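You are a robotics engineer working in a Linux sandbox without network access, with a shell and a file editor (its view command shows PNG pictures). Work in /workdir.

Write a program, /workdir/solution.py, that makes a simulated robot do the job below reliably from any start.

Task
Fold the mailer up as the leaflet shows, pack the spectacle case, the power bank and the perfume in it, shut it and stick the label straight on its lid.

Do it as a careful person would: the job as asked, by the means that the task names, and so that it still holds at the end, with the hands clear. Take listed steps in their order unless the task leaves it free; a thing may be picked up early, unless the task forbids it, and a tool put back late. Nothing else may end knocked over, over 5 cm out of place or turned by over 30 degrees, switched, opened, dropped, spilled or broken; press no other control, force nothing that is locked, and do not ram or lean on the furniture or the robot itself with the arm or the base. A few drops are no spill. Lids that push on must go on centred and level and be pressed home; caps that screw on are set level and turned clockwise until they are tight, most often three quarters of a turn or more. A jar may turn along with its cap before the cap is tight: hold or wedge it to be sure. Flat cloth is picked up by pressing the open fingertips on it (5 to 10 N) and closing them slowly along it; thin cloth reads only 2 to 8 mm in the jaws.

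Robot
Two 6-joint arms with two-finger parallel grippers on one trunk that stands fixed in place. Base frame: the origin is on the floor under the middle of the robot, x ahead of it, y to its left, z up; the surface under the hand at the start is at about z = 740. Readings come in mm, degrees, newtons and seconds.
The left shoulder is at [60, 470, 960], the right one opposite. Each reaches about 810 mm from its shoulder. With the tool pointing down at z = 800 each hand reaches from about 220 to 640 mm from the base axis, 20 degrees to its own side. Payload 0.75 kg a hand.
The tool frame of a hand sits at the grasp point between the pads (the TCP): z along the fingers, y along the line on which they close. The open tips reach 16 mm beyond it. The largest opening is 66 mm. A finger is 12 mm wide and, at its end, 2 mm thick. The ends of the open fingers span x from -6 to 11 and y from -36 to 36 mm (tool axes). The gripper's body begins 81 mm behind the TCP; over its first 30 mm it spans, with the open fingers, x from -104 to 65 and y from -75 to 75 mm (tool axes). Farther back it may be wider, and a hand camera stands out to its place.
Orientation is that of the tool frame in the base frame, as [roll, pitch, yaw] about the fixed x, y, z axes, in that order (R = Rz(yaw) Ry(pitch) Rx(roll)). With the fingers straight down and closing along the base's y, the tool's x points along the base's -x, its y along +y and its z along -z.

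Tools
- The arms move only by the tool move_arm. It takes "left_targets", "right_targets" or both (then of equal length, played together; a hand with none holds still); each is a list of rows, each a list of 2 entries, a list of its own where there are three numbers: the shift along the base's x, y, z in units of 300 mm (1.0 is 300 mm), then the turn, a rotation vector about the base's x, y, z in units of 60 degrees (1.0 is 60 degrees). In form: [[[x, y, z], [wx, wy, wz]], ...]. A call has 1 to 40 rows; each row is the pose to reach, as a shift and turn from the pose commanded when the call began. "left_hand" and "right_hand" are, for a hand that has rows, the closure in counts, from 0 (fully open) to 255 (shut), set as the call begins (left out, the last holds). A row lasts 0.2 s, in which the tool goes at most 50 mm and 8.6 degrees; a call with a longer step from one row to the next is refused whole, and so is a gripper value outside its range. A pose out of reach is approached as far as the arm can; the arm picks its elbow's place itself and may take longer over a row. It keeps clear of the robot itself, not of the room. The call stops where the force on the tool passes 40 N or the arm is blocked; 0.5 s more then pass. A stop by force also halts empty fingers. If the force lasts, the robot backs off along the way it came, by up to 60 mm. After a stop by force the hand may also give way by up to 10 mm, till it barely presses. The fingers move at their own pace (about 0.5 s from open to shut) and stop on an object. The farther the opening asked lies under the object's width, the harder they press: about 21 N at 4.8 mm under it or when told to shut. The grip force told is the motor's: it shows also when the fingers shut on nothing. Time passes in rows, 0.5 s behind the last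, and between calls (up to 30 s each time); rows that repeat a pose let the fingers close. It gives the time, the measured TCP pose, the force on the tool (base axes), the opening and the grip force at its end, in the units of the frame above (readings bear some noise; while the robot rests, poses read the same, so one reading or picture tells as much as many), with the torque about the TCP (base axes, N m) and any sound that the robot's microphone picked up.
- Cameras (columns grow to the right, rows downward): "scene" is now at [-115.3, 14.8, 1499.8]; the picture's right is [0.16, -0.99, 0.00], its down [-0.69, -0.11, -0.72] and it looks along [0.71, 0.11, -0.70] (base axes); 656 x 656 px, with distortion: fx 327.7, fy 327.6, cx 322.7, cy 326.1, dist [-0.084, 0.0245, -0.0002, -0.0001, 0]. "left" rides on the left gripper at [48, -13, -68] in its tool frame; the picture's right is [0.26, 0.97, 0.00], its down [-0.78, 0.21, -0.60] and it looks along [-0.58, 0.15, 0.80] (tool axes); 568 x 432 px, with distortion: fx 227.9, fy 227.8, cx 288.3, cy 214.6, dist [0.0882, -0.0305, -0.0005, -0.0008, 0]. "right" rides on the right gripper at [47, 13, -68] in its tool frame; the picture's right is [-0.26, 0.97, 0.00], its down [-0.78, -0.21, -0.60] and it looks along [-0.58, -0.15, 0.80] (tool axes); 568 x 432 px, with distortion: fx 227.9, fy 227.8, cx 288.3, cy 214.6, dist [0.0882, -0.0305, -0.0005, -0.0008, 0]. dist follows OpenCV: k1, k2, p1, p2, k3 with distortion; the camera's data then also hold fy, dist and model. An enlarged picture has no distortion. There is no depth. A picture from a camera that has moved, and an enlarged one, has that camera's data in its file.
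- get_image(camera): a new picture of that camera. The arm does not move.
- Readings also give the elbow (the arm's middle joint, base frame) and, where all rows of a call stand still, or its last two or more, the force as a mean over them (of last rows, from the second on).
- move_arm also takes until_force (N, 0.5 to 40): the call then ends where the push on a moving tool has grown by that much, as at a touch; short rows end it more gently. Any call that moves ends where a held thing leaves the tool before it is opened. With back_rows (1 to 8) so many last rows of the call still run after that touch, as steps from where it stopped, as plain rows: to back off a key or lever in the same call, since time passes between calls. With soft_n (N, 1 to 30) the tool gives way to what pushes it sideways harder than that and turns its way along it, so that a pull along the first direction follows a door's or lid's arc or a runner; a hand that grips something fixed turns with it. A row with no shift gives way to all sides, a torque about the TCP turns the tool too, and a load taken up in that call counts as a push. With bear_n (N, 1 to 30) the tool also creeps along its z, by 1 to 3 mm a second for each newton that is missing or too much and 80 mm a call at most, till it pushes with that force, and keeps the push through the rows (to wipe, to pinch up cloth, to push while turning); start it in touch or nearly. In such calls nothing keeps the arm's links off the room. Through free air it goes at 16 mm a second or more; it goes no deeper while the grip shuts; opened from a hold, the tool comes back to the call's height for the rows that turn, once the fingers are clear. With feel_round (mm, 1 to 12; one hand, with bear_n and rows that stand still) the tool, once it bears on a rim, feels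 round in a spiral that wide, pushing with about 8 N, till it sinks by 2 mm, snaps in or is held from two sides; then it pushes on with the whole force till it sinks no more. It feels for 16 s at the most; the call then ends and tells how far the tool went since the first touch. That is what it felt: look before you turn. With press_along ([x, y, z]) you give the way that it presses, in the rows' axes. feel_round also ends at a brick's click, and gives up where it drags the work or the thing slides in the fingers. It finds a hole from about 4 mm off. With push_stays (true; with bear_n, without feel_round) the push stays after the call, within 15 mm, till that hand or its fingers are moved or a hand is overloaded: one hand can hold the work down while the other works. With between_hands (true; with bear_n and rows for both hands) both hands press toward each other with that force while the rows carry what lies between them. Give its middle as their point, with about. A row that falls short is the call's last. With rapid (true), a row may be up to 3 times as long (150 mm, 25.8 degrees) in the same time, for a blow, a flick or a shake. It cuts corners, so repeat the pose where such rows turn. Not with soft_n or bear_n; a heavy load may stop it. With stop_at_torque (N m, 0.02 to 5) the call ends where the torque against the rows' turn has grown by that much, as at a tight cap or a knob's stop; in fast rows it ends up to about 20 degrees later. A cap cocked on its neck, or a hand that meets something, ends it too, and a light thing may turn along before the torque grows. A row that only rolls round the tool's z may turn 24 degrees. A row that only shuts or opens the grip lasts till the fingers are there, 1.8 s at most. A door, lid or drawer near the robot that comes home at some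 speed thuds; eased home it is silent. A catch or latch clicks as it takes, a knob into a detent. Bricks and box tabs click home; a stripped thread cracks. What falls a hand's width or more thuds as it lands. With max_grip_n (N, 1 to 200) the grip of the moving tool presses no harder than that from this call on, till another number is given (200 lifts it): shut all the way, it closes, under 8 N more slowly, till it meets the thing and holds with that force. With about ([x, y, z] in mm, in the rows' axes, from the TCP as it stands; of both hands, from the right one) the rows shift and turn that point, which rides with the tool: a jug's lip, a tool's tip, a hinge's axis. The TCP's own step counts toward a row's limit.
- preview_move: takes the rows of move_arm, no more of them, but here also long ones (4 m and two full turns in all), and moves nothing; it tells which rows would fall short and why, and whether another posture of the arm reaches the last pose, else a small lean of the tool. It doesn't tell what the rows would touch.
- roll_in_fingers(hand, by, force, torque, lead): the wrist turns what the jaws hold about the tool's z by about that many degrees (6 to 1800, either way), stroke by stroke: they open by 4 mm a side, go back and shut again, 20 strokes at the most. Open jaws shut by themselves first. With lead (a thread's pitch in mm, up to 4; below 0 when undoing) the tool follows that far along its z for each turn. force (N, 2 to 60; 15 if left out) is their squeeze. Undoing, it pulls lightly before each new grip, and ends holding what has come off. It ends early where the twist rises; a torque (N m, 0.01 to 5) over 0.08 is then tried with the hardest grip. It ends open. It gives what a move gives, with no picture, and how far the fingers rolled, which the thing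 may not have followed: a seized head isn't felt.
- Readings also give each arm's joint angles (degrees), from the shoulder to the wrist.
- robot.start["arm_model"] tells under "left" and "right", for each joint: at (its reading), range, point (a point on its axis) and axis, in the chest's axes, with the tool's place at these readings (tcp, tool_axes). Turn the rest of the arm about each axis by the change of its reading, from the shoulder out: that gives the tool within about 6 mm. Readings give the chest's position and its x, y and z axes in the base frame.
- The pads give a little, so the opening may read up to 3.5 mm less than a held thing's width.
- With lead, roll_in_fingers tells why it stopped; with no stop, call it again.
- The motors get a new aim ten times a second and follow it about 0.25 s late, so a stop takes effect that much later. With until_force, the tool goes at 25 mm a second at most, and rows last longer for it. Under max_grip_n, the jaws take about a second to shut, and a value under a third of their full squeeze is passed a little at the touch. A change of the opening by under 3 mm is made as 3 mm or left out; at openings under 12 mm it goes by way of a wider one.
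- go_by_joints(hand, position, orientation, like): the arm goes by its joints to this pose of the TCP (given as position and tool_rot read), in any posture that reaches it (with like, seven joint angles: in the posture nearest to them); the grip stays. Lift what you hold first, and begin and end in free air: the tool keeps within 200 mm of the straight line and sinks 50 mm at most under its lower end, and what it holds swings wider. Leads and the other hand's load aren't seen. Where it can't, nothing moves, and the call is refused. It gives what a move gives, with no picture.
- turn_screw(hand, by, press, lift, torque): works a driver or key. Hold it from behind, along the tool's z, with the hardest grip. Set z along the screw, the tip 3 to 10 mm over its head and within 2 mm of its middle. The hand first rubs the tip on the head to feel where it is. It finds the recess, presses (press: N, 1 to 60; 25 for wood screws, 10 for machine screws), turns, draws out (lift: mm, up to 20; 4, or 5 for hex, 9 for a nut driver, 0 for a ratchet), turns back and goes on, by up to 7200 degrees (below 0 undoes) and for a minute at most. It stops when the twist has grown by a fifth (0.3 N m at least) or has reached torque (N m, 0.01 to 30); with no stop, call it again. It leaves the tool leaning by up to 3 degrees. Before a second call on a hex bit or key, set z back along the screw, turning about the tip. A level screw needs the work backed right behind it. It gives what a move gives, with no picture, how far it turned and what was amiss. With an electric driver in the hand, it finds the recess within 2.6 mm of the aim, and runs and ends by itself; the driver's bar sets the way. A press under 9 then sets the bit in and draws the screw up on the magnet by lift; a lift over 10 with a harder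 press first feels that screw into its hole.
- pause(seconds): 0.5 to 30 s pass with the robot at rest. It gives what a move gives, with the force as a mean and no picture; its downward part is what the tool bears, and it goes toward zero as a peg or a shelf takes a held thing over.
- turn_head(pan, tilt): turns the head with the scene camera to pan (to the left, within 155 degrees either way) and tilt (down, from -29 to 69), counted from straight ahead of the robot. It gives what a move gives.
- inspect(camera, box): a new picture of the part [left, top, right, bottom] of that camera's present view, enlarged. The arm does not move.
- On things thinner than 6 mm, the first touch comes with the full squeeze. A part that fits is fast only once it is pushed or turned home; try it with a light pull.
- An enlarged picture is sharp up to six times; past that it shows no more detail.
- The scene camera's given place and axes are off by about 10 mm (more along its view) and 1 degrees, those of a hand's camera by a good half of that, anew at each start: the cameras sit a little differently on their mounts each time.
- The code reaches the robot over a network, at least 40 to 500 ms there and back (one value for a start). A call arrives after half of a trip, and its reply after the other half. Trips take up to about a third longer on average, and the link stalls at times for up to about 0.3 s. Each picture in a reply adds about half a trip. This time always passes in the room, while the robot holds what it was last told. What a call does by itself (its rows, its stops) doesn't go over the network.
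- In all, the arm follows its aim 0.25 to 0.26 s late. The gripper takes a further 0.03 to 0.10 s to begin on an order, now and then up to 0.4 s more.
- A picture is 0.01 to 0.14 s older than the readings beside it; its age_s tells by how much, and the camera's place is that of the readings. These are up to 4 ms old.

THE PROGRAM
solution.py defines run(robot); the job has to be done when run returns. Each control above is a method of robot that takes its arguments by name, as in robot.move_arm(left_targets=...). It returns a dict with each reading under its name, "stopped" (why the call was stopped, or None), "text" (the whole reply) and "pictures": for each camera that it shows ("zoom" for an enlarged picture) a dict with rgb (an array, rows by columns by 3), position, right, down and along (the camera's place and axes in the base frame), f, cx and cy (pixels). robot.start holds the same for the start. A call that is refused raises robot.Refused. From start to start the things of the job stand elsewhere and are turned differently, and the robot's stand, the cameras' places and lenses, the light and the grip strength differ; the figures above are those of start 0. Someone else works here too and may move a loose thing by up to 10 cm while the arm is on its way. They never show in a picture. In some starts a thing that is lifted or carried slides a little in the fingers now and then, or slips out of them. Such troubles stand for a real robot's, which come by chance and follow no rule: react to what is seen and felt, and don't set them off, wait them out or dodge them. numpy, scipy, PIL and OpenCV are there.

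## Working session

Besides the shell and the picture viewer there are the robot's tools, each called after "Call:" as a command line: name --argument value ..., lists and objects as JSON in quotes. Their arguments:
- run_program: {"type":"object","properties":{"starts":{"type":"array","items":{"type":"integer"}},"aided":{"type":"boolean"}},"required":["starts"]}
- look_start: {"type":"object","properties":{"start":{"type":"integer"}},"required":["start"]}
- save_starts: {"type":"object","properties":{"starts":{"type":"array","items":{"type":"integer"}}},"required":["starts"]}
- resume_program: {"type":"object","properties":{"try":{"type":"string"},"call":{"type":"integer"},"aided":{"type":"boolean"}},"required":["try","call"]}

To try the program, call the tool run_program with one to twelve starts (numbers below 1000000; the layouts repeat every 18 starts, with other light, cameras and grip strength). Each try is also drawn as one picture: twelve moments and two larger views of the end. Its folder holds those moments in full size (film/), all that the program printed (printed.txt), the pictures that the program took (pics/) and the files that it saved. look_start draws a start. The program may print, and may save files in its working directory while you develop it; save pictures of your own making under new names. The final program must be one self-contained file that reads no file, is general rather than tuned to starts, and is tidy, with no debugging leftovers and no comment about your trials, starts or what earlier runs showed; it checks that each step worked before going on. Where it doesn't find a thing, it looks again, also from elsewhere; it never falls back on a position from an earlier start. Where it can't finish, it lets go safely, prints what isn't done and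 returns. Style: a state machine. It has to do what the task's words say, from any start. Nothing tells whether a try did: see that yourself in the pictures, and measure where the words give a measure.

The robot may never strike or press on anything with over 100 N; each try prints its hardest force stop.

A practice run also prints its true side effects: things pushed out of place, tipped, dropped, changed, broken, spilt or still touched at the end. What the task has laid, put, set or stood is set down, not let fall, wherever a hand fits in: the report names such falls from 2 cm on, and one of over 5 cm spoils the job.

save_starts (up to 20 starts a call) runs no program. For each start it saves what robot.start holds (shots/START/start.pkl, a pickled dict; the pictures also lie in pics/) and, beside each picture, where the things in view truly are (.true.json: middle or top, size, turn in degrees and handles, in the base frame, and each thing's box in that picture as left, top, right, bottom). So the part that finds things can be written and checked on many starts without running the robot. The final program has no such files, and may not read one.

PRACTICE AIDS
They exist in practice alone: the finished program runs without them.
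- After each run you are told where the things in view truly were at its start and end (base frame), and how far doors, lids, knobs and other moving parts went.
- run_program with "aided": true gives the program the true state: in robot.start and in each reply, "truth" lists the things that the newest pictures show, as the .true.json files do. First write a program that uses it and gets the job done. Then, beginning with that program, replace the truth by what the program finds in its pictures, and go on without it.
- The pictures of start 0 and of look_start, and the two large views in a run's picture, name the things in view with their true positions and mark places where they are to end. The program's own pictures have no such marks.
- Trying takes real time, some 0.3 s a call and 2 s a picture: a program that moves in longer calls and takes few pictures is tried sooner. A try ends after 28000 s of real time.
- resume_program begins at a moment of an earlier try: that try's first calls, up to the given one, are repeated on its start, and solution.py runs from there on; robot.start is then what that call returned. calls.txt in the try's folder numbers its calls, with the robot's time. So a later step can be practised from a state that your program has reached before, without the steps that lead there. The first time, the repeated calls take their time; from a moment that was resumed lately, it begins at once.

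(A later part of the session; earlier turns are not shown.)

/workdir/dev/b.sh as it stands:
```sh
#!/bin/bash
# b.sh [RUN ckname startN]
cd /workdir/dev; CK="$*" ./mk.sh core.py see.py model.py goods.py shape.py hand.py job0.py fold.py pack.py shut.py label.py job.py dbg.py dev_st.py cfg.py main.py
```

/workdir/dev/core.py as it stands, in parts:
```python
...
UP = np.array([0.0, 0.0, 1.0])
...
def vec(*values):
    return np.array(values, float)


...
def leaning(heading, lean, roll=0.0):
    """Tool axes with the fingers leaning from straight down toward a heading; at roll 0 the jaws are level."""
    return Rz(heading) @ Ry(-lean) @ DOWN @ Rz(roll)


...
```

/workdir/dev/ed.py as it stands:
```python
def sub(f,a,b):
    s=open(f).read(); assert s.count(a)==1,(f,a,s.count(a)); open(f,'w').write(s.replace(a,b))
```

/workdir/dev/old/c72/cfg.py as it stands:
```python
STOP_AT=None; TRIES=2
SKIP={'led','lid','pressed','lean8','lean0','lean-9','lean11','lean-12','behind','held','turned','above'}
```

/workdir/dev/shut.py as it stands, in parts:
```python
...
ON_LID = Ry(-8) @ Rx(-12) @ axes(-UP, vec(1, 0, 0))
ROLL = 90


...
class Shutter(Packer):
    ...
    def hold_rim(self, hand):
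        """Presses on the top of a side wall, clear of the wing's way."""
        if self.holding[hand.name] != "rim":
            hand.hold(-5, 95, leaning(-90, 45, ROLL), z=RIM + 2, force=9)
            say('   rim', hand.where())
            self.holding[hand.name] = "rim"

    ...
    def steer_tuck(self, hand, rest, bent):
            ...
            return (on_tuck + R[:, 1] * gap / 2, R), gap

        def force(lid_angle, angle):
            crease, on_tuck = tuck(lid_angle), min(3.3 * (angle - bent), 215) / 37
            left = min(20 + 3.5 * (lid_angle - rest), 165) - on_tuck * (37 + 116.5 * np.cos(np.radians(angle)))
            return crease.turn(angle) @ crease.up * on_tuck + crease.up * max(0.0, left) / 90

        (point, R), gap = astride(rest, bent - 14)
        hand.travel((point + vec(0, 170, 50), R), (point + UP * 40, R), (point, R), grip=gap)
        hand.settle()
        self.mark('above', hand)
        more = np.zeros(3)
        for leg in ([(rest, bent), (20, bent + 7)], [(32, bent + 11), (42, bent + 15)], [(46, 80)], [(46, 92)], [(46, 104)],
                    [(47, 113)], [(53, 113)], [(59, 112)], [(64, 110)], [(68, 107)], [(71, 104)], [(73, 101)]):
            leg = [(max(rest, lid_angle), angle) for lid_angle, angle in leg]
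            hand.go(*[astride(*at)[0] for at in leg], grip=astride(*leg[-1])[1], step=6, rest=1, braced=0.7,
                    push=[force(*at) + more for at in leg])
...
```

```bash
cd /workdir/dev && python3 - <<'E'
from ed import sub
sub('shut.py','ROLL = 90\n','')
sub('shut.py','leaning(-90, 45, ROLL)','leaning(-90, 45, -90)')
E
python3 d5.py "
for lid_,t in ((-7,46),(38,46),(58,46),(74,99)):
    sweep('shut %d'%lid_,(364,55,0),Job.do_shut,xs=(-15,0,15),ys=(-40,0,60),ts=(-4,4),errs=(0,3),lid=lid_,tuck=t)
for lid_ in (-7,25,38,50):
    sweep('tuck %d'%lid_,(364,55,0),Job.do_tuck,xs=(-15,0,15),ys=(-40,0,60),ts=(-4,4),errs=(0,3),lid=lid_,tuck=0)
"; grep -n "def clear" -A22 fold.py
```

```text
shut -7 (364, 55, 0) 36 bad 4 {('l:steer_tuck:1816', 0, -40): 2, ('l:steer_tuck:1816', 15, -40): 2} {'range': (26, 'l', 'steer_tuck', 1816), 'q5': (28, 'r', 'hold', 981), 'elbow': (27, 'l', 'steer_tuck', 1816)}
shut 38 (364, 55, 0) 36 bad 0 {} {'range': (36, 'l', 'steer_tuck', 1823), 'q5': (28, 'r', 'hold', 981), 'elbow': (65, 'l', 'steer_tuck', 1816)}
shut 58 (364, 55, 0) 36 bad 0 {} {'range': (36, 'l', 'steer_tuck', 1823), 'q5': (28, 'r', 'hold', 981), 'elbow': (71, 'l', 'steer_tuck', 1816)}
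shut 74 (364, 55, 0) 36 bad 0 {} {'range': (36, 'r', 'hold', 983), 'q5': (28, 'r', 'hold', 981), 'elbow': (77, 'l', 'do_shut', 2254)}
tuck -7 (364, 55, 0) 36 bad 0 {} {'range': (34, 'l', 'crease_tuck', 1794), 'q5': (28, 'r', 'hold', 981), 'elbow': (90, 'r', 'hold', 981)}
tuck 25 (364, 55, 0) 36 bad 0 {} {'range': (35, 'l', 'crease_tuck', 1794), 'q5': (28, 'r', 'hold', 981), 'elbow': (90, 'r', 'hold', 981)}
tuck 38 (364, 55, 0) 36 bad 0 {} {'range': (32, 'l', 'crease_tuck', 1794), 'q5': (28, 'r', 'hold', 981), 'elbow': (90, 'r', 'hold', 981)}
tuck 50 (364, 55, 0) 36 bad 0 {} {'range': (26, 'l', 'crease_tuck', 1796), 'q5': (28, 'r', 'hold', 981), 'elbow': (90, 'r', 'hold', 981)}
100:    def clear(self, *hands):
101-        """Takes hands out of the scene camera's way."""
102-        def aside(s):
103-            return pose_at(vec(self.box.origin[0] - 20, s * 300, 900), leaning(-90 * s, 20, -90 * s))
104-
105-        self.rig.move({hand.name: self.rig.by_joints(hand.name, aside(SIDE[hand.name])) for hand in hands or self.hands})
106-
107-    def pry(self, hand, crease, radius, pinch, height, slant=0.0, side=1):
108-        """Raises a flat panel to a height by pressing a fingertip against its edge, whose normal is turned by slant."""
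109-        normal, finger = Rz(slant) @ crease.out, FINGER * [1, side, 1]
110-
111-        def stop(t, out=1.0, up=0.0):
112-            point = crease.point(t, radius) + crease.turn(t) @ normal * out
113-            return point + UP * (level - CARD / 2 + up), Rz(slant) @ crease.fork(15 - 0.2 * t, side)
114-
115-        def outside():
116-            point = hand.where(finger) + UP * (CARD / 2 - level)
117-            t = crease.polar(point)[0]
118-            return (point - crease.point(t, radius)) @ crease.turn(t) @ normal
119-
120-        level = 0.5
121-        log = []  # dev
122-        hand.travel(stop(0, 7, 70), stop(0, 7, 8), offset=finger, grip=OPEN)
```

```bash
cd /workdir/dev && python3 - <<'E'
from ed import sub
sub('shut.py','(point + vec(0, 170, 50), R), (point + UP * 40, R), (point, R)','(point + vec(0, 170, 40), R), (point + UP * 22, R), (point, R)')
E
python3 d5.py "
sweep('shut',(364,55,0),Job.do_shut,xs=(-15,0,15),ys=(-40,0,60),ts=(-4,4),errs=(0,3),lid=-7,tuck=46)
"
./b.sh 102_start104:21 102_start122:21 092_start40:21 092_start41:21 092_start42:22 092_start45:22 092_start46:21 092_start52:21
```

```text
shut (364, 55, 0) 36 bad 3 {('l:steer_tuck:1816', 0, -40): 1, ('l:steer_tuck:1816', 15, -40): 2} {'range': (26, 'l', 'steer_tuck', 1816), 'q5': (28, 'r', 'hold', 981), 'elbow': (32, 'l', 'steer_tuck', 1816)}
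resume 102_start104 call 551
resume 102_start122 call 538
resume 092_start40 call 526
resume 092_start41 call 482
resume 092_start42 call 637
resume 092_start45 call 571
resume 092_start46 call 506
resume 092_start52 call 545
```

```bash
cd /workdir/dev && cat t54.py | head -30; ls ../runs/101_start104/pics | tail -30 | tr '\n' ' '
```

```text
__name__='x'; exec(open('t30.py').read())
import json
from PIL import Image
L=load('102_start104'); l=L[90]
def pic(run,n,like):
    f=glob.glob(f'/workdir/runs/{run}/pics/{n:03d}_*.png')[0]; d=json.load(open(f[:-4]+'.json')); d['rgb']=np.array(Image.open(f).convert('RGB'))
    v=View(d); ref=View(like['pic']); told=like['told']
    v.pose=moved(v.told,np.r_[ref.pose[0]-told[0],rotvec(ref.pose[1]@told[1].T)]); return v
if sys.argv[0].endswith('t54.py'):
    ang=dict(l['shape'][1]); box=Place(367.5,57.5,0); ims=[]
    covers=[g.slot + (CORNERS * (g.size + [16, 16, 0])) @ g.axes.T for g in GOODS]
    for n,names,prior in ((582,('lid','right wing'),dict(tuck=0,lid=-3)),(596,('lid','tuck'),dict(tuck=45)),(628,('lid','tuck'),dict(tuck=44,lid=50))):
        v=pic('101_start104',n,l); ang.update(prior)
        ev=Evidence(v,[box.at(c) for c in covers]); sh=ev.measure(Shape(box,ang),names); box,ang=sh.place,dict(sh.angles)
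        print(n,box.origin,round(box.angle,1),{k:round(ang[k],1) for k in names},round(ev.misfit(sh),3)); ims.append(overlay(v,sh))
    sheet(ims,3,560,'/workdir/pics/v.png')
628_zoom.json 628_zoom.png 629_zoom.json 629_zoom.png 632_zoom.json 632_zoom.png 634_right.json 634_right.png 651_zoom.json 651_zoom.png 662_zoom.json 662_zoom.png 664_right.json 664_right.png 666_right.json 666_right.png 668_right.json 668_right.png 670_zoom.json 670_zoom.png 680_zoom.json 680_zoom.png 682_right.json 682_right.png 684_right.json 684_right.png 686_right.json 686_right.png 688_zoom.json 688_zoom.png 
```

```bash
cd /workdir/dev && cp cfg0.py cfg.py && cat cfg.py && ./b.sh && python3 d4.py | tail -2
```

```text
STOP_AT=None; TRIES=2
SKIP={'led','lid','pressed','lean9','lean12','lean0','lean-9','behind','held','turned','above','under','r97','r80','r112','r84','gripped','down','roll','drawn','pinched'}
## peel the label
rows 1827 calls 278
```

Call:
run_program --starts '[110,111,112,113,114,115,116,117,118,119,120,121]' --aided true

```text
start 110: the program ran to its end; ended at 647 s after 419 calls; force stops 0; side effects: none; picture: runs/104_start110/film.png
truly, at the start (base frame, mm): mailer middle [344.0, 54.0, 741.0], turned -122.0 degrees; spectacle case middle [276.0, 335.0, 753.0], turned 34.0 degrees; mailer inside top [348.0, 52.0, 743.0], turned -122.0 degrees; power bank middle [510.0, 309.0, 750.0], turned -66.0 degrees; perfume middle [420.0, 437.0, 753.0], turned -8.0 degrees; label middle [381.0, -315.0, 815.0], turned -85.0 degrees; mailer right outer wall middle [276.0, -57.0, 741.0], turned to -0.0 degrees (shut 90.0, open 0.0); mailer right front ear middle [205.0, -2.0, 741.0], turned to -0.0 degrees (shut 90.0, open 0.0); mailer right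 wall top middle [257.0, -86.0, 741.0], turned to 0.0 degrees (shut 90.0, open 0.0); mailer front wall middle [268.0, 101.0, 741.0], turned to 0.0 degrees (shut 90.0, open 0.0); mailer right back ear middle [356.0, -96.0, 741.0], turned to 0.0 degrees (shut 90.0, open 0.0); mailer right inner wall middle [239.0, -115.0, 741.0], turned to 0.0 degrees (shut 90.0, open 0.0); mailer back wall middle [421.0, 6.0, 741.0], turned to -0.0 degrees (shut 90.0, open 0.0); mailer right lid wing middle [439.0, -135.0, 741.0], turned to 0.0 degrees (shut 90.0, open 0.0); mailer left outer wall middle [413.0, 164.0, 741.0], turned to -0.0 degrees (shut 90.0, open 0.0); mailer left front ear middle [333.0, 204.0, 741.0], turned to -0.0 degrees (shut 90.0, open 0.0)
truly, at the end (base frame, mm): mailer middle [402.0, -19.0, 760.0], turned -113.0 degrees; spectacle case middle [276.0, 335.0, 753.0], turned 34.0 degrees; mailer inside top [406.0, -20.0, 760.0], turned -113.0 degrees; power bank middle [510.0, 309.0, 750.0], turned -66.0 degrees; perfume middle [420.0, 437.0, 753.0], turned -8.0 degrees; label middle [381.0, -315.0, 815.0], turned -85.0 degrees; label feeder middle [431.0, -310.0, 777.0], turned -85.0 degrees; mailer right inner wall middle [325.0, -202.0, 761.0], turned to -0.0 degrees (shut 90.0, open 0.0); mailer right wall top middle [338.0, -170.0, 761.0], turned to 0.1 degrees (shut 90.0, open 0.0); mailer right lid wing middle [514.0, -186.0, 786.0], turned to 0.1 degrees (shut 90.0, open 0.0); mailer right back ear middle [431.0, -138.0, 777.0], turned to 81.6 degrees (shut 90.0, open 0.0); mailer right outer wall middle [351.0, -138.0, 761.0], turned to 0.5 degrees (shut 90.0, open 0.0); mailer right front ear middle [340.0, -99.0, 804.0], turned to 82.9 degrees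 (shut 90.0, open 0.0); mailer left wall top middle [471.0, 102.0, 810.0], turned to 28.8 degrees (shut 90.0, open 0.0); mailer left front ear middle [416.0, 80.0, 804.0], turned to 86.5 degrees (shut 90.0, open 0.0); mailer left inner wall middle [466.0, 75.0, 827.0], turned to 71.7 degrees (shut 90.0, open 0.0)
truly, parts that move: mailer right outer wall turns from 90 (shut) to 0 (open) degrees: -0 at the start, -0 to 1.3 on the way, 0.5 at the end; mailer right front ear turns from 90 (shut) to 0 (open) degrees: -0 at the start, -30 to 156.8 on the way, 82.9 at the end; mailer right wall top turns from 90 (shut) to 0 (open) degrees: 0 at the start, 0 to 0.2 on the way, 0.1 at the end; mailer front wall turns from 90 (shut) to 0 (open) degrees: 0 at the start, 0 to 148.4 on the way, 81.1 at the end; mailer right back ear turns from 90 (shut) to 0 (open) degrees: 0 at the start, -1.6 to 156.2 on the way, 81.6 at the end; mailer right inner wall turns from 90 (shut) to 0 (open) degrees: 0 at the start, 0 to 0 on the way, -0 at the end; mailer back wall turns from 90 (shut) to 0 (open) degrees: -0 at the start, -0 to 98 on the way, 41.1 at the end; mailer right lid wing turns from 90 (shut) to 0 (open) degrees: 0 at the start, 0 to 0.1 on the way, 0.1 at the end
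Could not roll the left wall: the left wall's tabs do not click.
Could not roll the left wall: the left wall's tabs do not click.
Stopped. Not done: roll the left wall, raise the right flap, roll the right wall, place the mailer, pack the power bank, pack the perfume, pack the spectacle case, fold the left wing, fold the right wing, fold the tuck, shut the lid, peel the label, lay the label, press the label on.

start 111: the program ran to its end; ended at 1217 s after 765 calls; force stops 0; side effects: none; picture: runs/104_start111/film.png
truly, at the start (base frame, mm): mailer middle [309.0, -7.0, 741.0], turned -96.0 degrees; spectacle case middle [217.0, 361.0, 753.0], turned -99.0 degrees; mailer inside top [313.0, -7.0, 743.0], turned -96.0 degrees; power bank middle [442.0, 404.0, 750.0], turned -12.0 degrees; perfume middle [319.0, 371.0, 753.0], turned -9.0 degrees; label middle [383.0, -374.0, 815.0], turned -81.0 degrees; mailer left inner wall middle [329.0, 191.0, 741.0], turned to 0.0 degrees (shut 90.0, open 0.0); mailer left wall top middle [326.0, 157.0, 741.0], turned to 0.0 degrees (shut 90.0, open 0.0); mailer front wall middle [220.0, 2.0, 741.0], turned to 0.0 degrees (shut 90.0, open 0.0); mailer right outer wall middle [296.0, -136.0, 741.0], turned to -0.0 degrees (shut 90.0, open 0.0); mailer right front ear middle [209.0, -118.0, 741.0], turned to -0.0 degrees (shut 90.0, open 0.0); mailer left back ear middle [410.0, 105.0, 741.0], turned to 0.0 degrees (shut 90.0, open 0.0); mailer back wall middle [400.0, -16.0, 741.0], turned to -0.0 degrees (shut 90.0, open 0.0); mailer right wall top middle [293.0, -171.0, 741.0], turned to 0.0 degrees (shut 90.0, open 0.0); mailer left outer wall middle [322.0, 123.0, 741.0], turned to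 -0.0 degrees (shut 90.0, open 0.0); mailer right back ear middle [386.0, -136.0, 741.0], turned to 0.0 degrees (shut 90.0, open 0.0)
truly, at the end (base frame, mm): mailer middle [365.0, 54.0, 741.0], turned -90.0 degrees; label middle [366.0, 38.0, 804.0], turned -90.0 degrees; label feeder middle [433.0, -366.0, 777.0], turned -81.0 degrees; mailer left wall top middle [365.0, 149.0, 805.0], turned to 80.1 degrees (shut 90.0, open 0.0); facecloth middle [303.0, 734.0, 761.0], its own corners [[317.0, 730.0, 742.0], [295.0, 637.0, 743.0], [257.0, 608.0, 744.0], [269.0, 866.0, 743.0]], 29% lying open; mailer left outer wall middle [365.0, 152.0, 773.0], turned to 89.6 degrees (shut 90.0, open 0.0); mailer left inner wall middle [365.0, 145.0, 775.0], turned to 99.1 degrees (shut 90.0, open 0.0); mailer left lid wing middle [366.0, 140.0, 779.0], turned to 92.6 degrees (shut 90.0, open 0.0); basket middle [505.0, 685.0, 756.0], turned -90.0 degrees
truly, parts that move: mailer left inner wall turns from 90 (shut) to 0 (open) degrees: 0 at the start, 0 to 109.1 on the way, 99.1 at the end; mailer left wall top turns from 90 (shut) to 0 (open) degrees: 0 at the start, 0 to 98.8 on the way, 80.1 at the end; mailer front wall turns from 90 (shut) to 0 (open) degrees: 0 at the start, 0 to 161.4 on the way, 89.4 at the end; mailer right outer wall turns from 90 (shut) to 0 (open) degrees: -0 at the start, -4.1 to 90.1 on the way, 89.6 at the end; mailer right front ear turns from 90 (shut) to 0 (open) degrees: -0 at the start, -78.6 to 160.6 on the way, 89.5 at the end; mailer left back ear turns from 90 (shut) to 0 (open) degrees: 0 at the start, -0.1 to 169.7 on the way, 89.5 at the end; mailer back wall turns from 90 (shut) to 0 (open) degrees: -0 at the start, -0 to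 100.6 on the way, 90.8 at the end; mailer right wall top turns from 90 (shut) to 0 (open) degrees: 0 at the start, -0.3 to 98.6 on the way, 80.2 at the end
Could not pack the power bank: stopped in row 6 (left hand): the held thing left the tool; the commanded pose is now the measured one.
Could not pack the perfume: stopped in row 6 (left hand): the held thing left the tool; the commanded pose is now the measured one.
The mailer is folded, packed, shut and labelled.

start 112: the program ran to its end; ended at 1409 s after 816 calls; force stops 0; side effects: none; picture: runs/104_start112/film.png
truly, at the start (base frame, mm): mailer middle [301.0, 92.0, 741.0], turned -123.0 degrees; spectacle case middle [262.0, 385.0, 753.0], turned -46.0 degrees; mailer inside top [304.0, 90.0, 743.0], turned -123.0 degrees; power bank middle [494.0, 305.0, 750.0], turned 157.0 degrees; perfume middle [409.0, 396.0, 753.0], turned 144.0 degrees; label middle [434.0, -290.0, 815.0], turned -127.0 degrees; mailer back wall middle [377.0, 43.0, 741.0], turned to -0.0 degrees (shut 90.0, open 0.0); mailer right back ear middle [310.0, -58.0, 741.0], turned to 0.0 degrees (shut 90.0, open 0.0); mailer lid middle [452.0, -5.0, 741.0], turned to -0.0 degrees (shut 90.0, open 0.0); mailer right lid wing middle [392.0, -98.0, 741.0], turned to 0.0 degrees (shut 90.0, open 0.0); mailer right outer wall middle [230.0, -17.0, 741.0], turned to -0.0 degrees (shut 90.0, open 0.0); mailer right wall top middle [211.0, -47.0, 741.0], turned to 0.0 degrees (shut 90.0, open 0.0); mailer left back ear middle [441.0, 145.0, 741.0], turned to 0.0 degrees (shut 90.0, open 0.0); mailer tuck flap middle [523.0, -52.0, 741.0], turned to -0.0 degrees (shut 90.0, open 0.0); mailer right inner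 wall middle [193.0, -76.0, 741.0], turned to 0.0 degrees (shut 90.0, open 0.0); mailer left lid wing middle [512.0, 87.0, 741.0], turned to 0.0 degrees (shut 90.0, open 0.0)
truly, at the end (base frame, mm): mailer middle [444.0, 71.0, 741.0], turned -93.0 degrees; spectacle case middle [434.0, 73.0, 780.0], turned 92.0 degrees; power bank middle [448.0, 102.0, 753.0], turned -2.0 degrees; perfume middle [446.0, 36.0, 756.0], turned -3.0 degrees; label middle [434.0, -290.0, 815.0], turned -127.0 degrees; label feeder middle [474.0, -320.0, 777.0], turned -127.0 degrees; mailer left wall top middle [449.0, 166.0, 805.0], turned to 80.6 degrees (shut 90.0, open 0.0); mailer left lid wing middle [445.0, 157.0, 817.0], turned to 93.4 degrees (shut 90.0, open 0.0); mailer left outer wall middle [449.0, 170.0, 773.0], turned to 89.6 degrees (shut 90.0, open 0.0); mailer left inner wall middle [449.0, 163.0, 775.0], turned to 98.6 degrees (shut 90.0, open 0.0); mailer tuck flap middle [379.0, 75.0, 867.0], turned to 35.1 degrees (shut 90.0, open 0.0); mailer lid middle [454.0, 71.0, 836.0], turned to 55.3 degrees (shut 90.0, open 0.0); mailer front wall middle [386.0, 74.0, 773.0], turned to 90.7 degrees (shut 90.0, open 0.0); mailer back wall middle [503.0, 68.0, 773.0], turned to 91.1 degrees (shut 90.0, open 0.0); mailer leaflet middle [712.0, 302.0, 873.0], turned -85.0 degrees; mailer right wall top middle [439.0, -24.0, 805.0], turned to 81.0 degrees (shut 90.0, open 0.0)
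truly, parts that move: mailer back wall turns from 90 (shut) to 0 (open) degrees: -0 at the start, -0 to 100.6 on the way, 91.1 at the end; mailer right back ear turns from 90 (shut) to 0 (open) degrees: 0 at the start, -0.1 to 155 on the way, 89.5 at the end; mailer lid turns from 90 (shut) to 0 (open) degrees: -0 at the start, -20.9 to 88.7 on the way, 55.3 at the end; mailer right lid wing turns from 90 (shut) to 0 (open) degrees: 0 at the start, -0.2 to 172 on the way, 92.8 at the end; mailer right outer wall turns from 90 (shut) to 0 (open) degrees: -0 at the start, -3.4 to 90.4 on the way, 89.6 at the end; mailer right wall top turns from 90 (shut) to 0 (open) degrees: 0 at the start, -0.3 to 99.8 on the way, 81 at the end; mailer left back ear turns from 90 (shut) to 0 (open) degrees: 0 at the start, 0 to 169 on the way, 89.5 at the end; mailer tuck flap turns from 90 (shut) to 0 (open) degrees: -0 at the start, -3 to 77.4 on the way, 35.1 at the end
Could not lift the lid: the mailer does not slide.
Could not shut the lid: the lid has sprung open.
Could not fold the tuck: the tuck crease stands at 15 degrees.
Could not shut the lid: the lid has sprung open.
Stopped. Not done: shut the lid, peel the label, lay the label, press the label on.

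start 113: the program ran to its end; ended at 979 s after 616 calls; force stops 0; side effects: none; picture: runs/104_start113/film.png
truly, at the start (base frame, mm): mailer middle [298.0, 5.0, 741.0], turned -68.0 degrees; spectacle case middle [339.0, 521.0, 753.0], turned 92.0 degrees; mailer inside top [302.0, 6.0, 743.0], turned -68.0 degrees; power bank middle [429.0, 335.0, 750.0], turned 102.0 degrees; perfume middle [271.0, 335.0, 753.0], turned -89.0 degrees; label middle [349.0, -356.0, 815.0], turned -51.0 degrees; mailer left lid wing middle [425.0, 174.0, 741.0], turned to 0.0 degrees (shut 90.0, open 0.0); mailer front wall middle [214.0, -28.0, 741.0], turned to 0.0 degrees (shut 90.0, open 0.0); mailer left back ear middle [336.0, 150.0, 741.0], turned to 0.0 degrees (shut 90.0, open 0.0); mailer right outer wall middle [346.0, -116.0, 741.0], turned to -0.0 degrees (shut 90.0, open 0.0); mailer left inner wall middle [225.0, 190.0, 741.0], turned to 0.0 degrees (shut 90.0, open 0.0); mailer right front ear middle [260.0, -141.0, 741.0], turned to -0.0 degrees (shut 90.0, open 0.0); mailer back wall middle [383.0, 38.0, 741.0], turned to -0.0 degrees (shut 90.0, open 0.0); mailer left wall top middle [237.0, 158.0, 741.0], turned to 0.0 degrees (shut 90.0, open 0.0); mailer right wall top middle [359.0, -148.0, 741.0], turned to 0.0 degrees (shut 90.0, open 0.0); mailer right back ear middle [426.0, -75.0, 741.0], turned to 0.0 degrees (shut 90.0, open 0.0)
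truly, at the end (base frame, mm): mailer middle [361.0, 45.0, 741.0], turned -91.0 degrees; label middle [361.0, 29.0, 804.0], turned -90.0 degrees; label feeder middle [387.0, -324.0, 777.0], turned -51.0 degrees; mailer left wall top middle [363.0, 140.0, 805.0], turned to 83.1 degrees (shut 90.0, open 0.0); facecloth middle [303.0, 734.0, 761.0], its own corners [[317.0, 730.0, 742.0], [295.0, 637.0, 743.0], [257.0, 608.0, 744.0], [269.0, 866.0, 743.0]], 29% lying open; mailer left outer wall middle [363.0, 144.0, 773.0], turned to 89.6 degrees (shut 90.0, open 0.0); mailer left inner wall middle [363.0, 137.0, 774.0], turned to 96.2 degrees (shut 90.0, open 0.0); mailer left lid wing middle [363.0, 130.0, 779.0], turned to 94.5 degrees (shut 90.0, open 0.0); basket middle [505.0, 685.0, 756.0], turned -90.0 degrees
truly, parts that move: mailer left lid wing turns from 90 (shut) to 0 (open) degrees: 0 at the start, 0 to 172 on the way, 94.5 at the end; mailer front wall turns from 90 (shut) to 0 (open) degrees: 0 at the start, 0 to 161.3 on the way, 89.4 at the end; mailer left back ear turns from 90 (shut) to 0 (open) degrees: 0 at the start, -0.3 to 160.9 on the way, 89.5 at the end; mailer right outer wall turns from 90 (shut) to 0 (open) degrees: -0 at the start, -6.8 to 90.3 on the way, 89.6 at the end; mailer left inner wall turns from 90 (shut) to 0 (open) degrees: 0 at the start, 0 to 110.1 on the way, 96.2 at the end; mailer right front ear turns from 90 (shut) to 0 (open) degrees: -0 at the start, -78.3 to 158.9 on the way, 89.5 at the end; mailer back wall turns from 90 (shut) to 0 (open) degrees: -0 at the start, -0 to 99.6 on the way, 90.8 at the end; mailer left wall top turns from 90 (shut) to 0 (open) degrees: 0 at the start, 0 to 98.8 on the way,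 83.1 at the end
The mailer is folded, packed, shut and labelled.

start 114: the program ran to its end; ended at 1327 s after 713 calls; force stops 0; side effects: none; picture: runs/104_start114/film.png
truly, at the start (base frame, mm): mailer middle [369.0, 126.0, 741.0], turned -71.0 degrees; spectacle case middle [462.0, 477.0, 753.0], turned -73.0 degrees; mailer inside top [373.0, 128.0, 743.0], turned -71.0 degrees; power bank middle [581.0, 508.0, 750.0], turned 36.0 degrees; perfume middle [414.0, 356.0, 753.0], turned 7.0 degrees; mailer right front ear middle [324.0, -17.0, 741.0], turned to -0.0 degrees (shut 90.0, open 0.0); mailer front wall middle [284.0, 97.0, 741.0], turned to 0.0 degrees (shut 90.0, open 0.0); mailer right outer wall middle [411.0, 3.0, 741.0], turned to -0.0 degrees (shut 90.0, open 0.0); mailer right wall top middle [422.0, -30.0, 741.0], turned to 0.0 degrees (shut 90.0, open 0.0); mailer right inner wall middle [433.0, -62.0, 741.0], turned to 0.0 degrees (shut 90.0, open 0.0); mailer left front ear middle [246.0, 213.0, 741.0], turned to -0.0 degrees (shut 90.0, open 0.0); mailer right back ear middle [493.0, 40.0, 741.0], turned to 0.0 degrees (shut 90.0, open 0.0); mailer back wall middle [455.0, 155.0, 741.0], turned to -0.0 degrees (shut 90.0, open 0.0); mailer left outer wall middle [328.0, 250.0, 741.0], turned to -0.0 degrees (shut 90.0, open 0.0); mailer left inner wall middle [306.0, 315.0, 741.0], turned to 0.0 degrees (shut 90.0, open 0.0); mailer left wall top middle [317.0, 283.0, 741.0], turned to 0.0 degrees (shut 90.0, open 0.0)
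truly, at the end (base frame, mm): mailer middle [368.0, 57.0, 741.0], turned -90.0 degrees; label middle [367.0, 41.0, 804.0], turned -89.0 degrees; mailer left wall top middle [368.0, 152.0, 805.0], turned to 81.2 degrees (shut 90.0, open 0.0); mailer left outer wall middle [368.0, 156.0, 773.0], turned to 89.6 degrees (shut 90.0, open 0.0); mailer left inner wall middle [368.0, 149.0, 775.0], turned to 98.0 degrees (shut 90.0, open 0.0); mailer left lid wing middle [369.0, 143.0, 779.0], turned to 94.2 degrees (shut 90.0, open 0.0)
truly, parts that move: mailer right front ear turns from 90 (shut) to 0 (open) degrees: -0 at the start, -78.9 to 160.3 on the way, 89.5 at the end; mailer front wall turns from 90 (shut) to 0 (open) degrees: 0 at the start, 0 to 161.6 on the way, 89.4 at the end; mailer right outer wall turns from 90 (shut) to 0 (open) degrees: -0 at the start, -5.3 to 90.4 on the way, 89.6 at the end; mailer right wall top turns from 90 (shut) to 0 (open) degrees: 0 at the start, -0.9 to 99.1 on the way, 80.5 at the end; mailer right inner wall turns from 90 (shut) to 0 (open) degrees: 0 at the start, -0.4 to 110 on the way, 98.7 at the end; mailer left front ear turns from 90 (shut) to 0 (open) degrees: -0 at the start, -78.9 to 156.4 on the way, 89.5 at the end; mailer right back ear turns from 90 (shut) to 0 (open) degrees: 0 at the start, -1.3 to 161 on the way, 89.5 at the end; mailer back wall turns from 90 (shut) to 0 (open) degrees: -0 at the start, -0 to 97.7 on the way, 90.8 at the end
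The mailer is folded, packed, shut and labelled.

start 115: the program ran to its end; ended at 1010 s after 639 calls; force stops 0; side effects: none; picture: runs/104_start115/film.png
truly, at the start (base frame, mm): mailer middle [281.0, 89.0, 741.0], turned -102.0 degrees; spectacle case middle [409.0, 370.0, 753.0], turned 28.0 degrees; mailer inside top [285.0, 88.0, 743.0], turned -102.0 degrees; power bank middle [546.0, 279.0, 750.0], turned -176.0 degrees; perfume middle [550.0, 370.0, 753.0], turned -109.0 degrees; label middle [240.0, -293.0, 815.0], turned -127.0 degrees; mailer left inner wall middle [323.0, 283.0, 741.0], turned to 0.0 degrees (shut 90.0, open 0.0); mailer left wall top middle [315.0, 250.0, 741.0], turned to 0.0 degrees (shut 90.0, open 0.0); mailer left outer wall middle [308.0, 216.0, 741.0], turned to -0.0 degrees (shut 90.0, open 0.0); mailer right outer wall middle [253.0, -38.0, 741.0], turned to -0.0 degrees (shut 90.0, open 0.0); mailer right back ear middle [343.0, -49.0, 741.0], turned to 0.0 degrees (shut 90.0, open 0.0); mailer left back ear middle [393.0, 188.0, 741.0], turned to 0.0 degrees (shut 90.0, open 0.0); mailer right wall top middle [246.0, -73.0, 741.0], turned to 0.0 degrees (shut 90.0, open 0.0); mailer back wall middle [369.0, 70.0, 741.0], turned to -0.0 degrees (shut 90.0, open 0.0); mailer right inner wall middle [239.0, -106.0, 741.0], turned to 0.0 degrees (shut 90.0, open 0.0); mailer right front ear middle [168.0, -11.0, 741.0], turned to -0.0 degrees (shut 90.0, open 0.0)
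truly, at the end (base frame, mm): mailer middle [368.0, 55.0, 741.0], turned -91.0 degrees; label middle [365.0, 39.0, 804.0], turned 90.0 degrees; label feeder middle [279.0, -323.0, 777.0], turned -126.0 degrees; mailer left wall top middle [369.0, 150.0, 805.0], turned to 79.7 degrees (shut 90.0, open 0.0); mailer left outer wall middle [369.0, 153.0, 773.0], turned to 89.7 degrees (shut 90.0, open 0.0); mailer left inner wall middle [369.0, 146.0, 775.0], turned to 99.6 degrees (shut 90.0, open 0.0); mailer left lid wing middle [370.0, 141.0, 779.0], turned to 91.3 degrees (shut 90.0, open 0.0); facecloth middle [303.0, 784.0, 761.0], its own corners [[317.0, 780.0, 742.0], [295.0, 687.0, 743.0], [257.0, 658.0, 744.0], [269.0, 916.0, 743.0]], 29% lying open
truly, parts that move: mailer left inner wall turns from 90 (shut) to 0 (open) degrees: 0 at the start, 0 to 109.9 on the way, 99.6 at the end; mailer left wall top turns from 90 (shut) to 0 (open) degrees: 0 at the start, 0 to 87.7 on the way, 79.7 at the end; mailer left outer wall turns from 90 (shut) to 0 (open) degrees: -0 at the start, -0 to 90.5 on the way, 89.7 at the end; mailer right outer wall turns from 90 (shut) to 0 (open) degrees: -0 at the start, -3.7 to 90.4 on the way, 89.6 at the end; mailer right back ear turns from 90 (shut) to 0 (open) degrees: 0 at the start, 0 to 160.1 on the way, 89.5 at the end; mailer left back ear turns from 90 (shut) to 0 (open) degrees: 0 at the start, 0 to 169.7 on the way, 89.5 at the end; mailer right wall top turns from 90 (shut) to 0 (open) degrees: 0 at the start, 0 to 99.5 on the way, 81.3 at the end; mailer back wall turns from 90 (shut) to 0 (open) degrees: -0 at the start, -0 to 99.4 on the way, 90.8 at the end
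The mailer is folded, packed, shut and labelled.

start 116: the program ran to its end; ended at 1024 s after 702 calls; force stops 0; side effects: none; picture: runs/104_start116/film.png
truly, at the start (base frame, mm): mailer middle [331.0, 28.0, 741.0], turned -86.0 degrees; spectacle case middle [365.0, 403.0, 753.0], turned -94.0 degrees; mailer inside top [335.0, 29.0, 743.0], turned -86.0 degrees; power bank middle [522.0, 293.0, 750.0], turned -154.0 degrees; perfume middle [411.0, 292.0, 753.0], turned -17.0 degrees; label middle [397.0, -391.0, 815.0], turned -86.0 degrees; mailer right front ear middle [251.0, -99.0, 741.0], turned to -0.0 degrees (shut 90.0, open 0.0); mailer right outer wall middle [341.0, -101.0, 741.0], turned to -0.0 degrees (shut 90.0, open 0.0); mailer front wall middle [241.0, 21.0, 741.0], turned to 0.0 degrees (shut 90.0, open 0.0); mailer right wall top middle [343.0, -136.0, 741.0], turned to 0.0 degrees (shut 90.0, open 0.0); mailer right inner wall middle [346.0, -170.0, 741.0], turned to 0.0 degrees (shut 90.0, open 0.0); mailer right back ear middle [429.0, -85.0, 741.0], turned to 0.0 degrees (shut 90.0, open 0.0); mailer back wall middle [421.0, 35.0, 741.0], turned to -0.0 degrees (shut 90.0, open 0.0); mailer left inner wall middle [315.0, 227.0, 741.0], turned to 0.0 degrees (shut 90.0, open 0.0); mailer left wall top middle [318.0, 193.0, 741.0], turned to 0.0 degrees (shut 90.0, open 0.0); mailer left back ear middle [410.0, 156.0, 741.0], turned to 0.0 degrees (shut 90.0, open 0.0)
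truly, at the end (base frame, mm): label middle [397.0, -391.0, 815.0], turned -86.0 degrees; mailer left wall top middle [367.0, 151.0, 805.0], turned to 81.9 degrees (shut 90.0, open 0.0); label feeder middle [447.0, -388.0, 777.0], turned -86.0 degrees; mailer left outer wall middle [367.0, 154.0, 773.0], turned to 89.6 degrees (shut 90.0, open 0.0); mailer left inner wall middle [367.0, 147.0, 774.0], turned to 97.4 degrees (shut 90.0, open 0.0); mailer lid middle [367.0, 56.0, 802.0], turned to 91.4 degrees (shut 90.0, open 0.0); mailer front wall middle [307.0, 56.0, 773.0], turned to 89.3 degrees (shut 90.0, open 0.0); mailer right wall top middle [366.0, -40.0, 805.0], turned to 80.1 degrees (shut 90.0, open 0.0); mailer back wall middle [425.0, 55.0, 773.0], turned to 90.9 degrees (shut 90.0, open 0.0); mailer right outer wall middle [366.0, -43.0, 773.0], turned to 89.6 degrees (shut 90.0, open 0.0); mailer right inner wall middle [366.0, -36.0, 775.0], turned to 99.2 degrees (shut 90.0, open 0.0); mailer right lid wing middle [367.0, -31.0, 779.0], turned to 91.4 degrees (shut 90.0, open 0.0); mailer leaflet middle [738.0, 258.0, 873.0], turned -75.0 degrees
truly, parts that move: mailer right front ear turns from 90 (shut) to 0 (open) degrees: -0 at the start, -78.7 to 158.9 on the way, 89.5 at the end; mailer right outer wall turns from 90 (shut) to 0 (open) degrees: -0 at the start, -4.9 to 90.4 on the way, 89.6 at the end; mailer front wall turns from 90 (shut) to 0 (open) degrees: 0 at the start, 0 to 161.5 on the way, 89.3 at the end; mailer right wall top turns from 90 (shut) to 0 (open) degrees: 0 at the start, -0.5 to 98.7 on the way, 80.1 at the end; mailer right inner wall turns from 90 (shut) to 0 (open) degrees: 0 at the start, -0.1 to 109.5 on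 the way, 99.2 at the end; mailer right back ear turns from 90 (shut) to 0 (open) degrees: 0 at the start, -0.4 to 160.1 on the way, 89.5 at the end; mailer back wall turns from 90 (shut) to 0 (open) degrees: -0 at the start, -0 to 101.2 on the way, 90.9 at the end; mailer left inner wall turns from 90 (shut) to 0 (open) degrees: 0 at the start, 0 to 109.6 on the way, 97.4 at the end
Could not lay the label: the label is not in the hand.
Could not lay the label: the label is not in the hand.
Stopped. Not done: lay the label, press the label on.

start 117: the program ran to its end; ended at 1210 s after 669 calls; force stops 0; side effects: none; picture: runs/104_start117/film.png
truly, at the start (base frame, mm): mailer middle [307.0, 65.0, 741.0], turned -69.0 degrees; spectacle case middle [258.0, 424.0, 753.0], turned 137.0 degrees; mailer inside top [310.0, 66.0, 743.0], turned -69.0 degrees; power bank middle [503.0, 293.0, 750.0], turned -141.0 degrees; perfume middle [396.0, 395.0, 753.0], turned -116.0 degrees; label middle [423.0, -342.0, 815.0], turned -122.0 degrees; mailer front wall middle [222.0, 32.0, 741.0], turned to 0.0 degrees (shut 90.0, open 0.0); mailer right front ear middle [267.0, -80.0, 741.0], turned to -0.0 degrees (shut 90.0, open 0.0); mailer right outer wall middle [354.0, -56.0, 741.0], turned to -0.0 degrees (shut 90.0, open 0.0); mailer right wall top middle [366.0, -89.0, 741.0], turned to 0.0 degrees (shut 90.0, open 0.0); mailer back wall middle [391.0, 98.0, 741.0], turned to -0.0 degrees (shut 90.0, open 0.0); mailer right back ear middle [434.0, -16.0, 741.0], turned to 0.0 degrees (shut 90.0, open 0.0); mailer right inner wall middle [379.0, -121.0, 741.0], turned to 0.0 degrees (shut 90.0, open 0.0); mailer left outer wall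 middle [259.0, 186.0, 741.0], turned to -0.0 degrees (shut 90.0, open 0.0); mailer left back ear middle [346.0, 210.0, 741.0], turned to 0.0 degrees (shut 90.0, open 0.0); mailer left wall top middle [247.0, 219.0, 741.0], turned to 0.0 degrees (shut 90.0, open 0.0)
truly, at the end (base frame, mm): mailer middle [393.0, 68.0, 741.0], turned -98.0 degrees; spectacle case middle [382.0, 68.0, 780.0], turned -97.0 degrees; power bank middle [392.0, 94.0, 753.0], turned -8.0 degrees; perfume middle [389.0, 29.0, 756.0], turned -9.0 degrees; label middle [423.0, -342.0, 815.0], turned -122.0 degrees; label feeder middle [465.0, -368.0, 777.0], turned -122.0 degrees; mailer left wall top middle [406.0, 162.0, 805.0], turned to 81.4 degrees (shut 90.0, open 0.0); mailer left lid wing middle [402.0, 152.0, 818.0], turned to 96.7 degrees (shut 90.0, open 0.0); mailer left outer wall middle [407.0, 165.0, 773.0], turned to 89.6 degrees (shut 90.0, open 0.0); mailer left inner wall middle [406.0, 158.0, 775.0], turned to 97.9 degrees (shut 90.0, open 0.0); mailer tuck flap middle [329.0, 77.0, 866.0], turned to 40.0 degrees (shut 90.0, open 0.0); mailer lid middle [404.0, 66.0, 837.0], turned to 54.8 degrees (shut 90.0, open 0.0); mailer front wall middle [335.0, 76.0, 773.0], turned to 90.7 degrees (shut 90.0, open 0.0); mailer right wall top middle [381.0, -26.0, 805.0], turned to 80.3 degrees (shut 90.0, open 0.0); mailer back wall middle [451.0, 60.0, 773.0], turned to 90.9 degrees (shut 90.0, open 0.0); mailer right lid wing middle [379.0, -15.0, 818.0], turned to 96.1 degrees (shut 90.0, open 0.0)
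truly, parts that move: mailer front wall turns from 90 (shut) to 0 (open) degrees: 0 at the start, 0 to 161.5 on the way, 90.7 at the end; mailer right front ear turns from 90 (shut) to 0 (open) degrees: -0 at the start, -78.7 to 158.4 on the way, 89.5 at the end; mailer right outer wall turns from 90 (shut) to 0 (open) degrees: -0 at the start, -6.7 to 90.4 on the way, 89.6 at the end; mailer right wall top turns from 90 (shut) to 0 (open) degrees: 0 at the start, -1.2 to 98.6 on the way, 80.3 at the end; mailer back wall turns from 90 (shut) to 0 (open) degrees: -0 at the start, -0 to 100.4 on the way, 90.9 at the end; mailer right back ear turns from 90 (shut) to 0 (open) degrees: 0 at the start, 0 to 163.9 on the way, 89.5 at the end; mailer right inner wall turns from 90 (shut) to 0 (open) degrees: 0 at the start, -0.5 to 110 on the way, 99 at the end; mailer left outer wall turns from 90 (shut) to 0 (open) degrees: -0 at the start, -0.1 to 90.4 on the way, 89.6 at the end
Could not shut the lid: the lid has sprung open.
Could not shut the lid: the lid has sprung open.
Stopped. Not done: shut the lid, peel the label, lay the label, press the label on.

start 118: the program ran to its end; ended at 1191 s after 742 calls; force stops 0; side effects: none; picture: runs/104_start118/film.png
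truly, at the start (base frame, mm): mailer middle [291.0, 51.0, 741.0], turned -63.0 degrees; spectacle case middle [265.0, 437.0, 753.0], turned -57.0 degrees; mailer inside top [295.0, 52.0, 743.0], turned -63.0 degrees; power bank middle [524.0, 357.0, 750.0], turned 55.0 degrees; perfume middle [383.0, 372.0, 753.0], turned -74.0 degrees; label middle [314.0, -356.0, 815.0], turned -76.0 degrees; mailer front wall middle [210.0, 10.0, 741.0], turned to 0.0 degrees (shut 90.0, open 0.0); mailer right outer wall middle [349.0, -66.0, 741.0], turned to -0.0 degrees (shut 90.0, open 0.0); mailer right front ear middle [265.0, -98.0, 741.0], turned to -0.0 degrees (shut 90.0, open 0.0); mailer back wall middle [372.0, 91.0, 741.0], turned to -0.0 degrees (shut 90.0, open 0.0); mailer left lid wing middle [403.0, 230.0, 741.0], turned to 0.0 degrees (shut 90.0, open 0.0); mailer right wall top middle [365.0, -97.0, 741.0], turned to 0.0 degrees (shut 90.0, open 0.0); mailer right back ear middle [425.0, -18.0, 741.0], turned to 0.0 degrees (shut 90.0, open 0.0); mailer left back ear middle [317.0, 199.0, 741.0], turned to 0.0 degrees (shut 90.0, open 0.0); mailer left outer wall middle [233.0, 167.0, 741.0], turned to -0.0 degrees (shut 90.0, open 0.0); mailer right inner wall middle [380.0, -128.0, 741.0], turned to 0.0 degrees (shut 90.0, open 0.0)
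truly, at the end (base frame, mm): mailer middle [379.0, 58.0, 741.0], turned -90.0 degrees; spectacle case middle [366.0, 58.0, 780.0], turned 90.0 degrees; power bank middle [379.0, 83.0, 753.0], turned 179.0 degrees; perfume middle [376.0, 20.0, 756.0], turned -180.0 degrees; label middle [314.0, -356.0, 815.0], turned -76.0 degrees; label feeder middle [363.0, -344.0, 777.0], turned -76.0 degrees; mailer left lid wing middle [377.0, 144.0, 821.0], turned to 92.5 degrees (shut 90.0, open 0.0); mailer left wall top middle [378.0, 153.0, 805.0], turned to 81.0 degrees (shut 90.0, open 0.0); mailer left outer wall middle [378.0, 156.0, 773.0], turned to 89.6 degrees (shut 90.0, open 0.0); mailer left inner wall middle [378.0, 149.0, 775.0], turned to 98.2 degrees (shut 90.0, open 0.0); mailer tuck flap middle [318.0, 57.0, 869.0], turned to 45.5 degrees (shut 90.0, open 0.0); mailer lid middle [392.0, 58.0, 839.0], turned to 53.0 degrees (shut 90.0, open 0.0); mailer front wall middle [320.0, 57.0, 773.0], turned to 90.6 degrees (shut 90.0, open 0.0); mailer back wall middle [438.0, 58.0, 773.0], turned to 90.2 degrees (shut 90.0, open 0.0); mailer right wall top middle [380.0, -38.0, 805.0], turned to 80.0 degrees (shut 90.0, open 0.0); mailer right lid wing middle [378.0, -29.0, 821.0], turned to 92.4 degrees (shut 90.0, open 0.0)
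truly, parts that move: mailer front wall turns from 90 (shut) to 0 (open) degrees: 0 at the start, 0 to 161.5 on the way, 90.6 at the end; mailer right outer wall turns from 90 (shut) to 0 (open) degrees: -0 at the start, -6.5 to 90.4 on the way, 89.6 at the end; mailer right front ear turns from 90 (shut) to 0 (open) degrees: -0 at the start, -78.9 to 159.8 on the way, 89.5 at the end; mailer back wall turns from 90 (shut) to 0 (open) degrees: -0 at the start, -0 to 98.3 on the way, 90.2 at the end; mailer left lid wing turns from 90 (shut) to 0 (open) degrees: 0 at the start, -4.4 to 172 on the way, 92.5 at the end; mailer right wall top turns from 90 (shut) to 0 (open) degrees: 0 at the start, -1.1 to 98.5 on the way, 80 at the end; mailer right back ear turns from 90 (shut) to 0 (open) degrees: 0 at the start, -1.8 to 161 on the way, 89.5 at the end; mailer left back ear turns from 90 (shut) to 0 (open) degrees: 0 at the start, -4.9 to 157.7 on the way, 89.5 at the end
Could not shut the lid: the lid has sprung open.
Could not fold the tuck: the tuck crease stands at 25 degrees.
Could not fold the tuck: the tuck crease stands at 19 degrees.
Stopped. Not done: fold the tuck, shut the lid, peel the label, lay the label, press the label on.

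start 119: the program ran to its end; ended at 1194 s after 632 calls; force stops 0; side effects: none; picture: runs/104_start119/film.png
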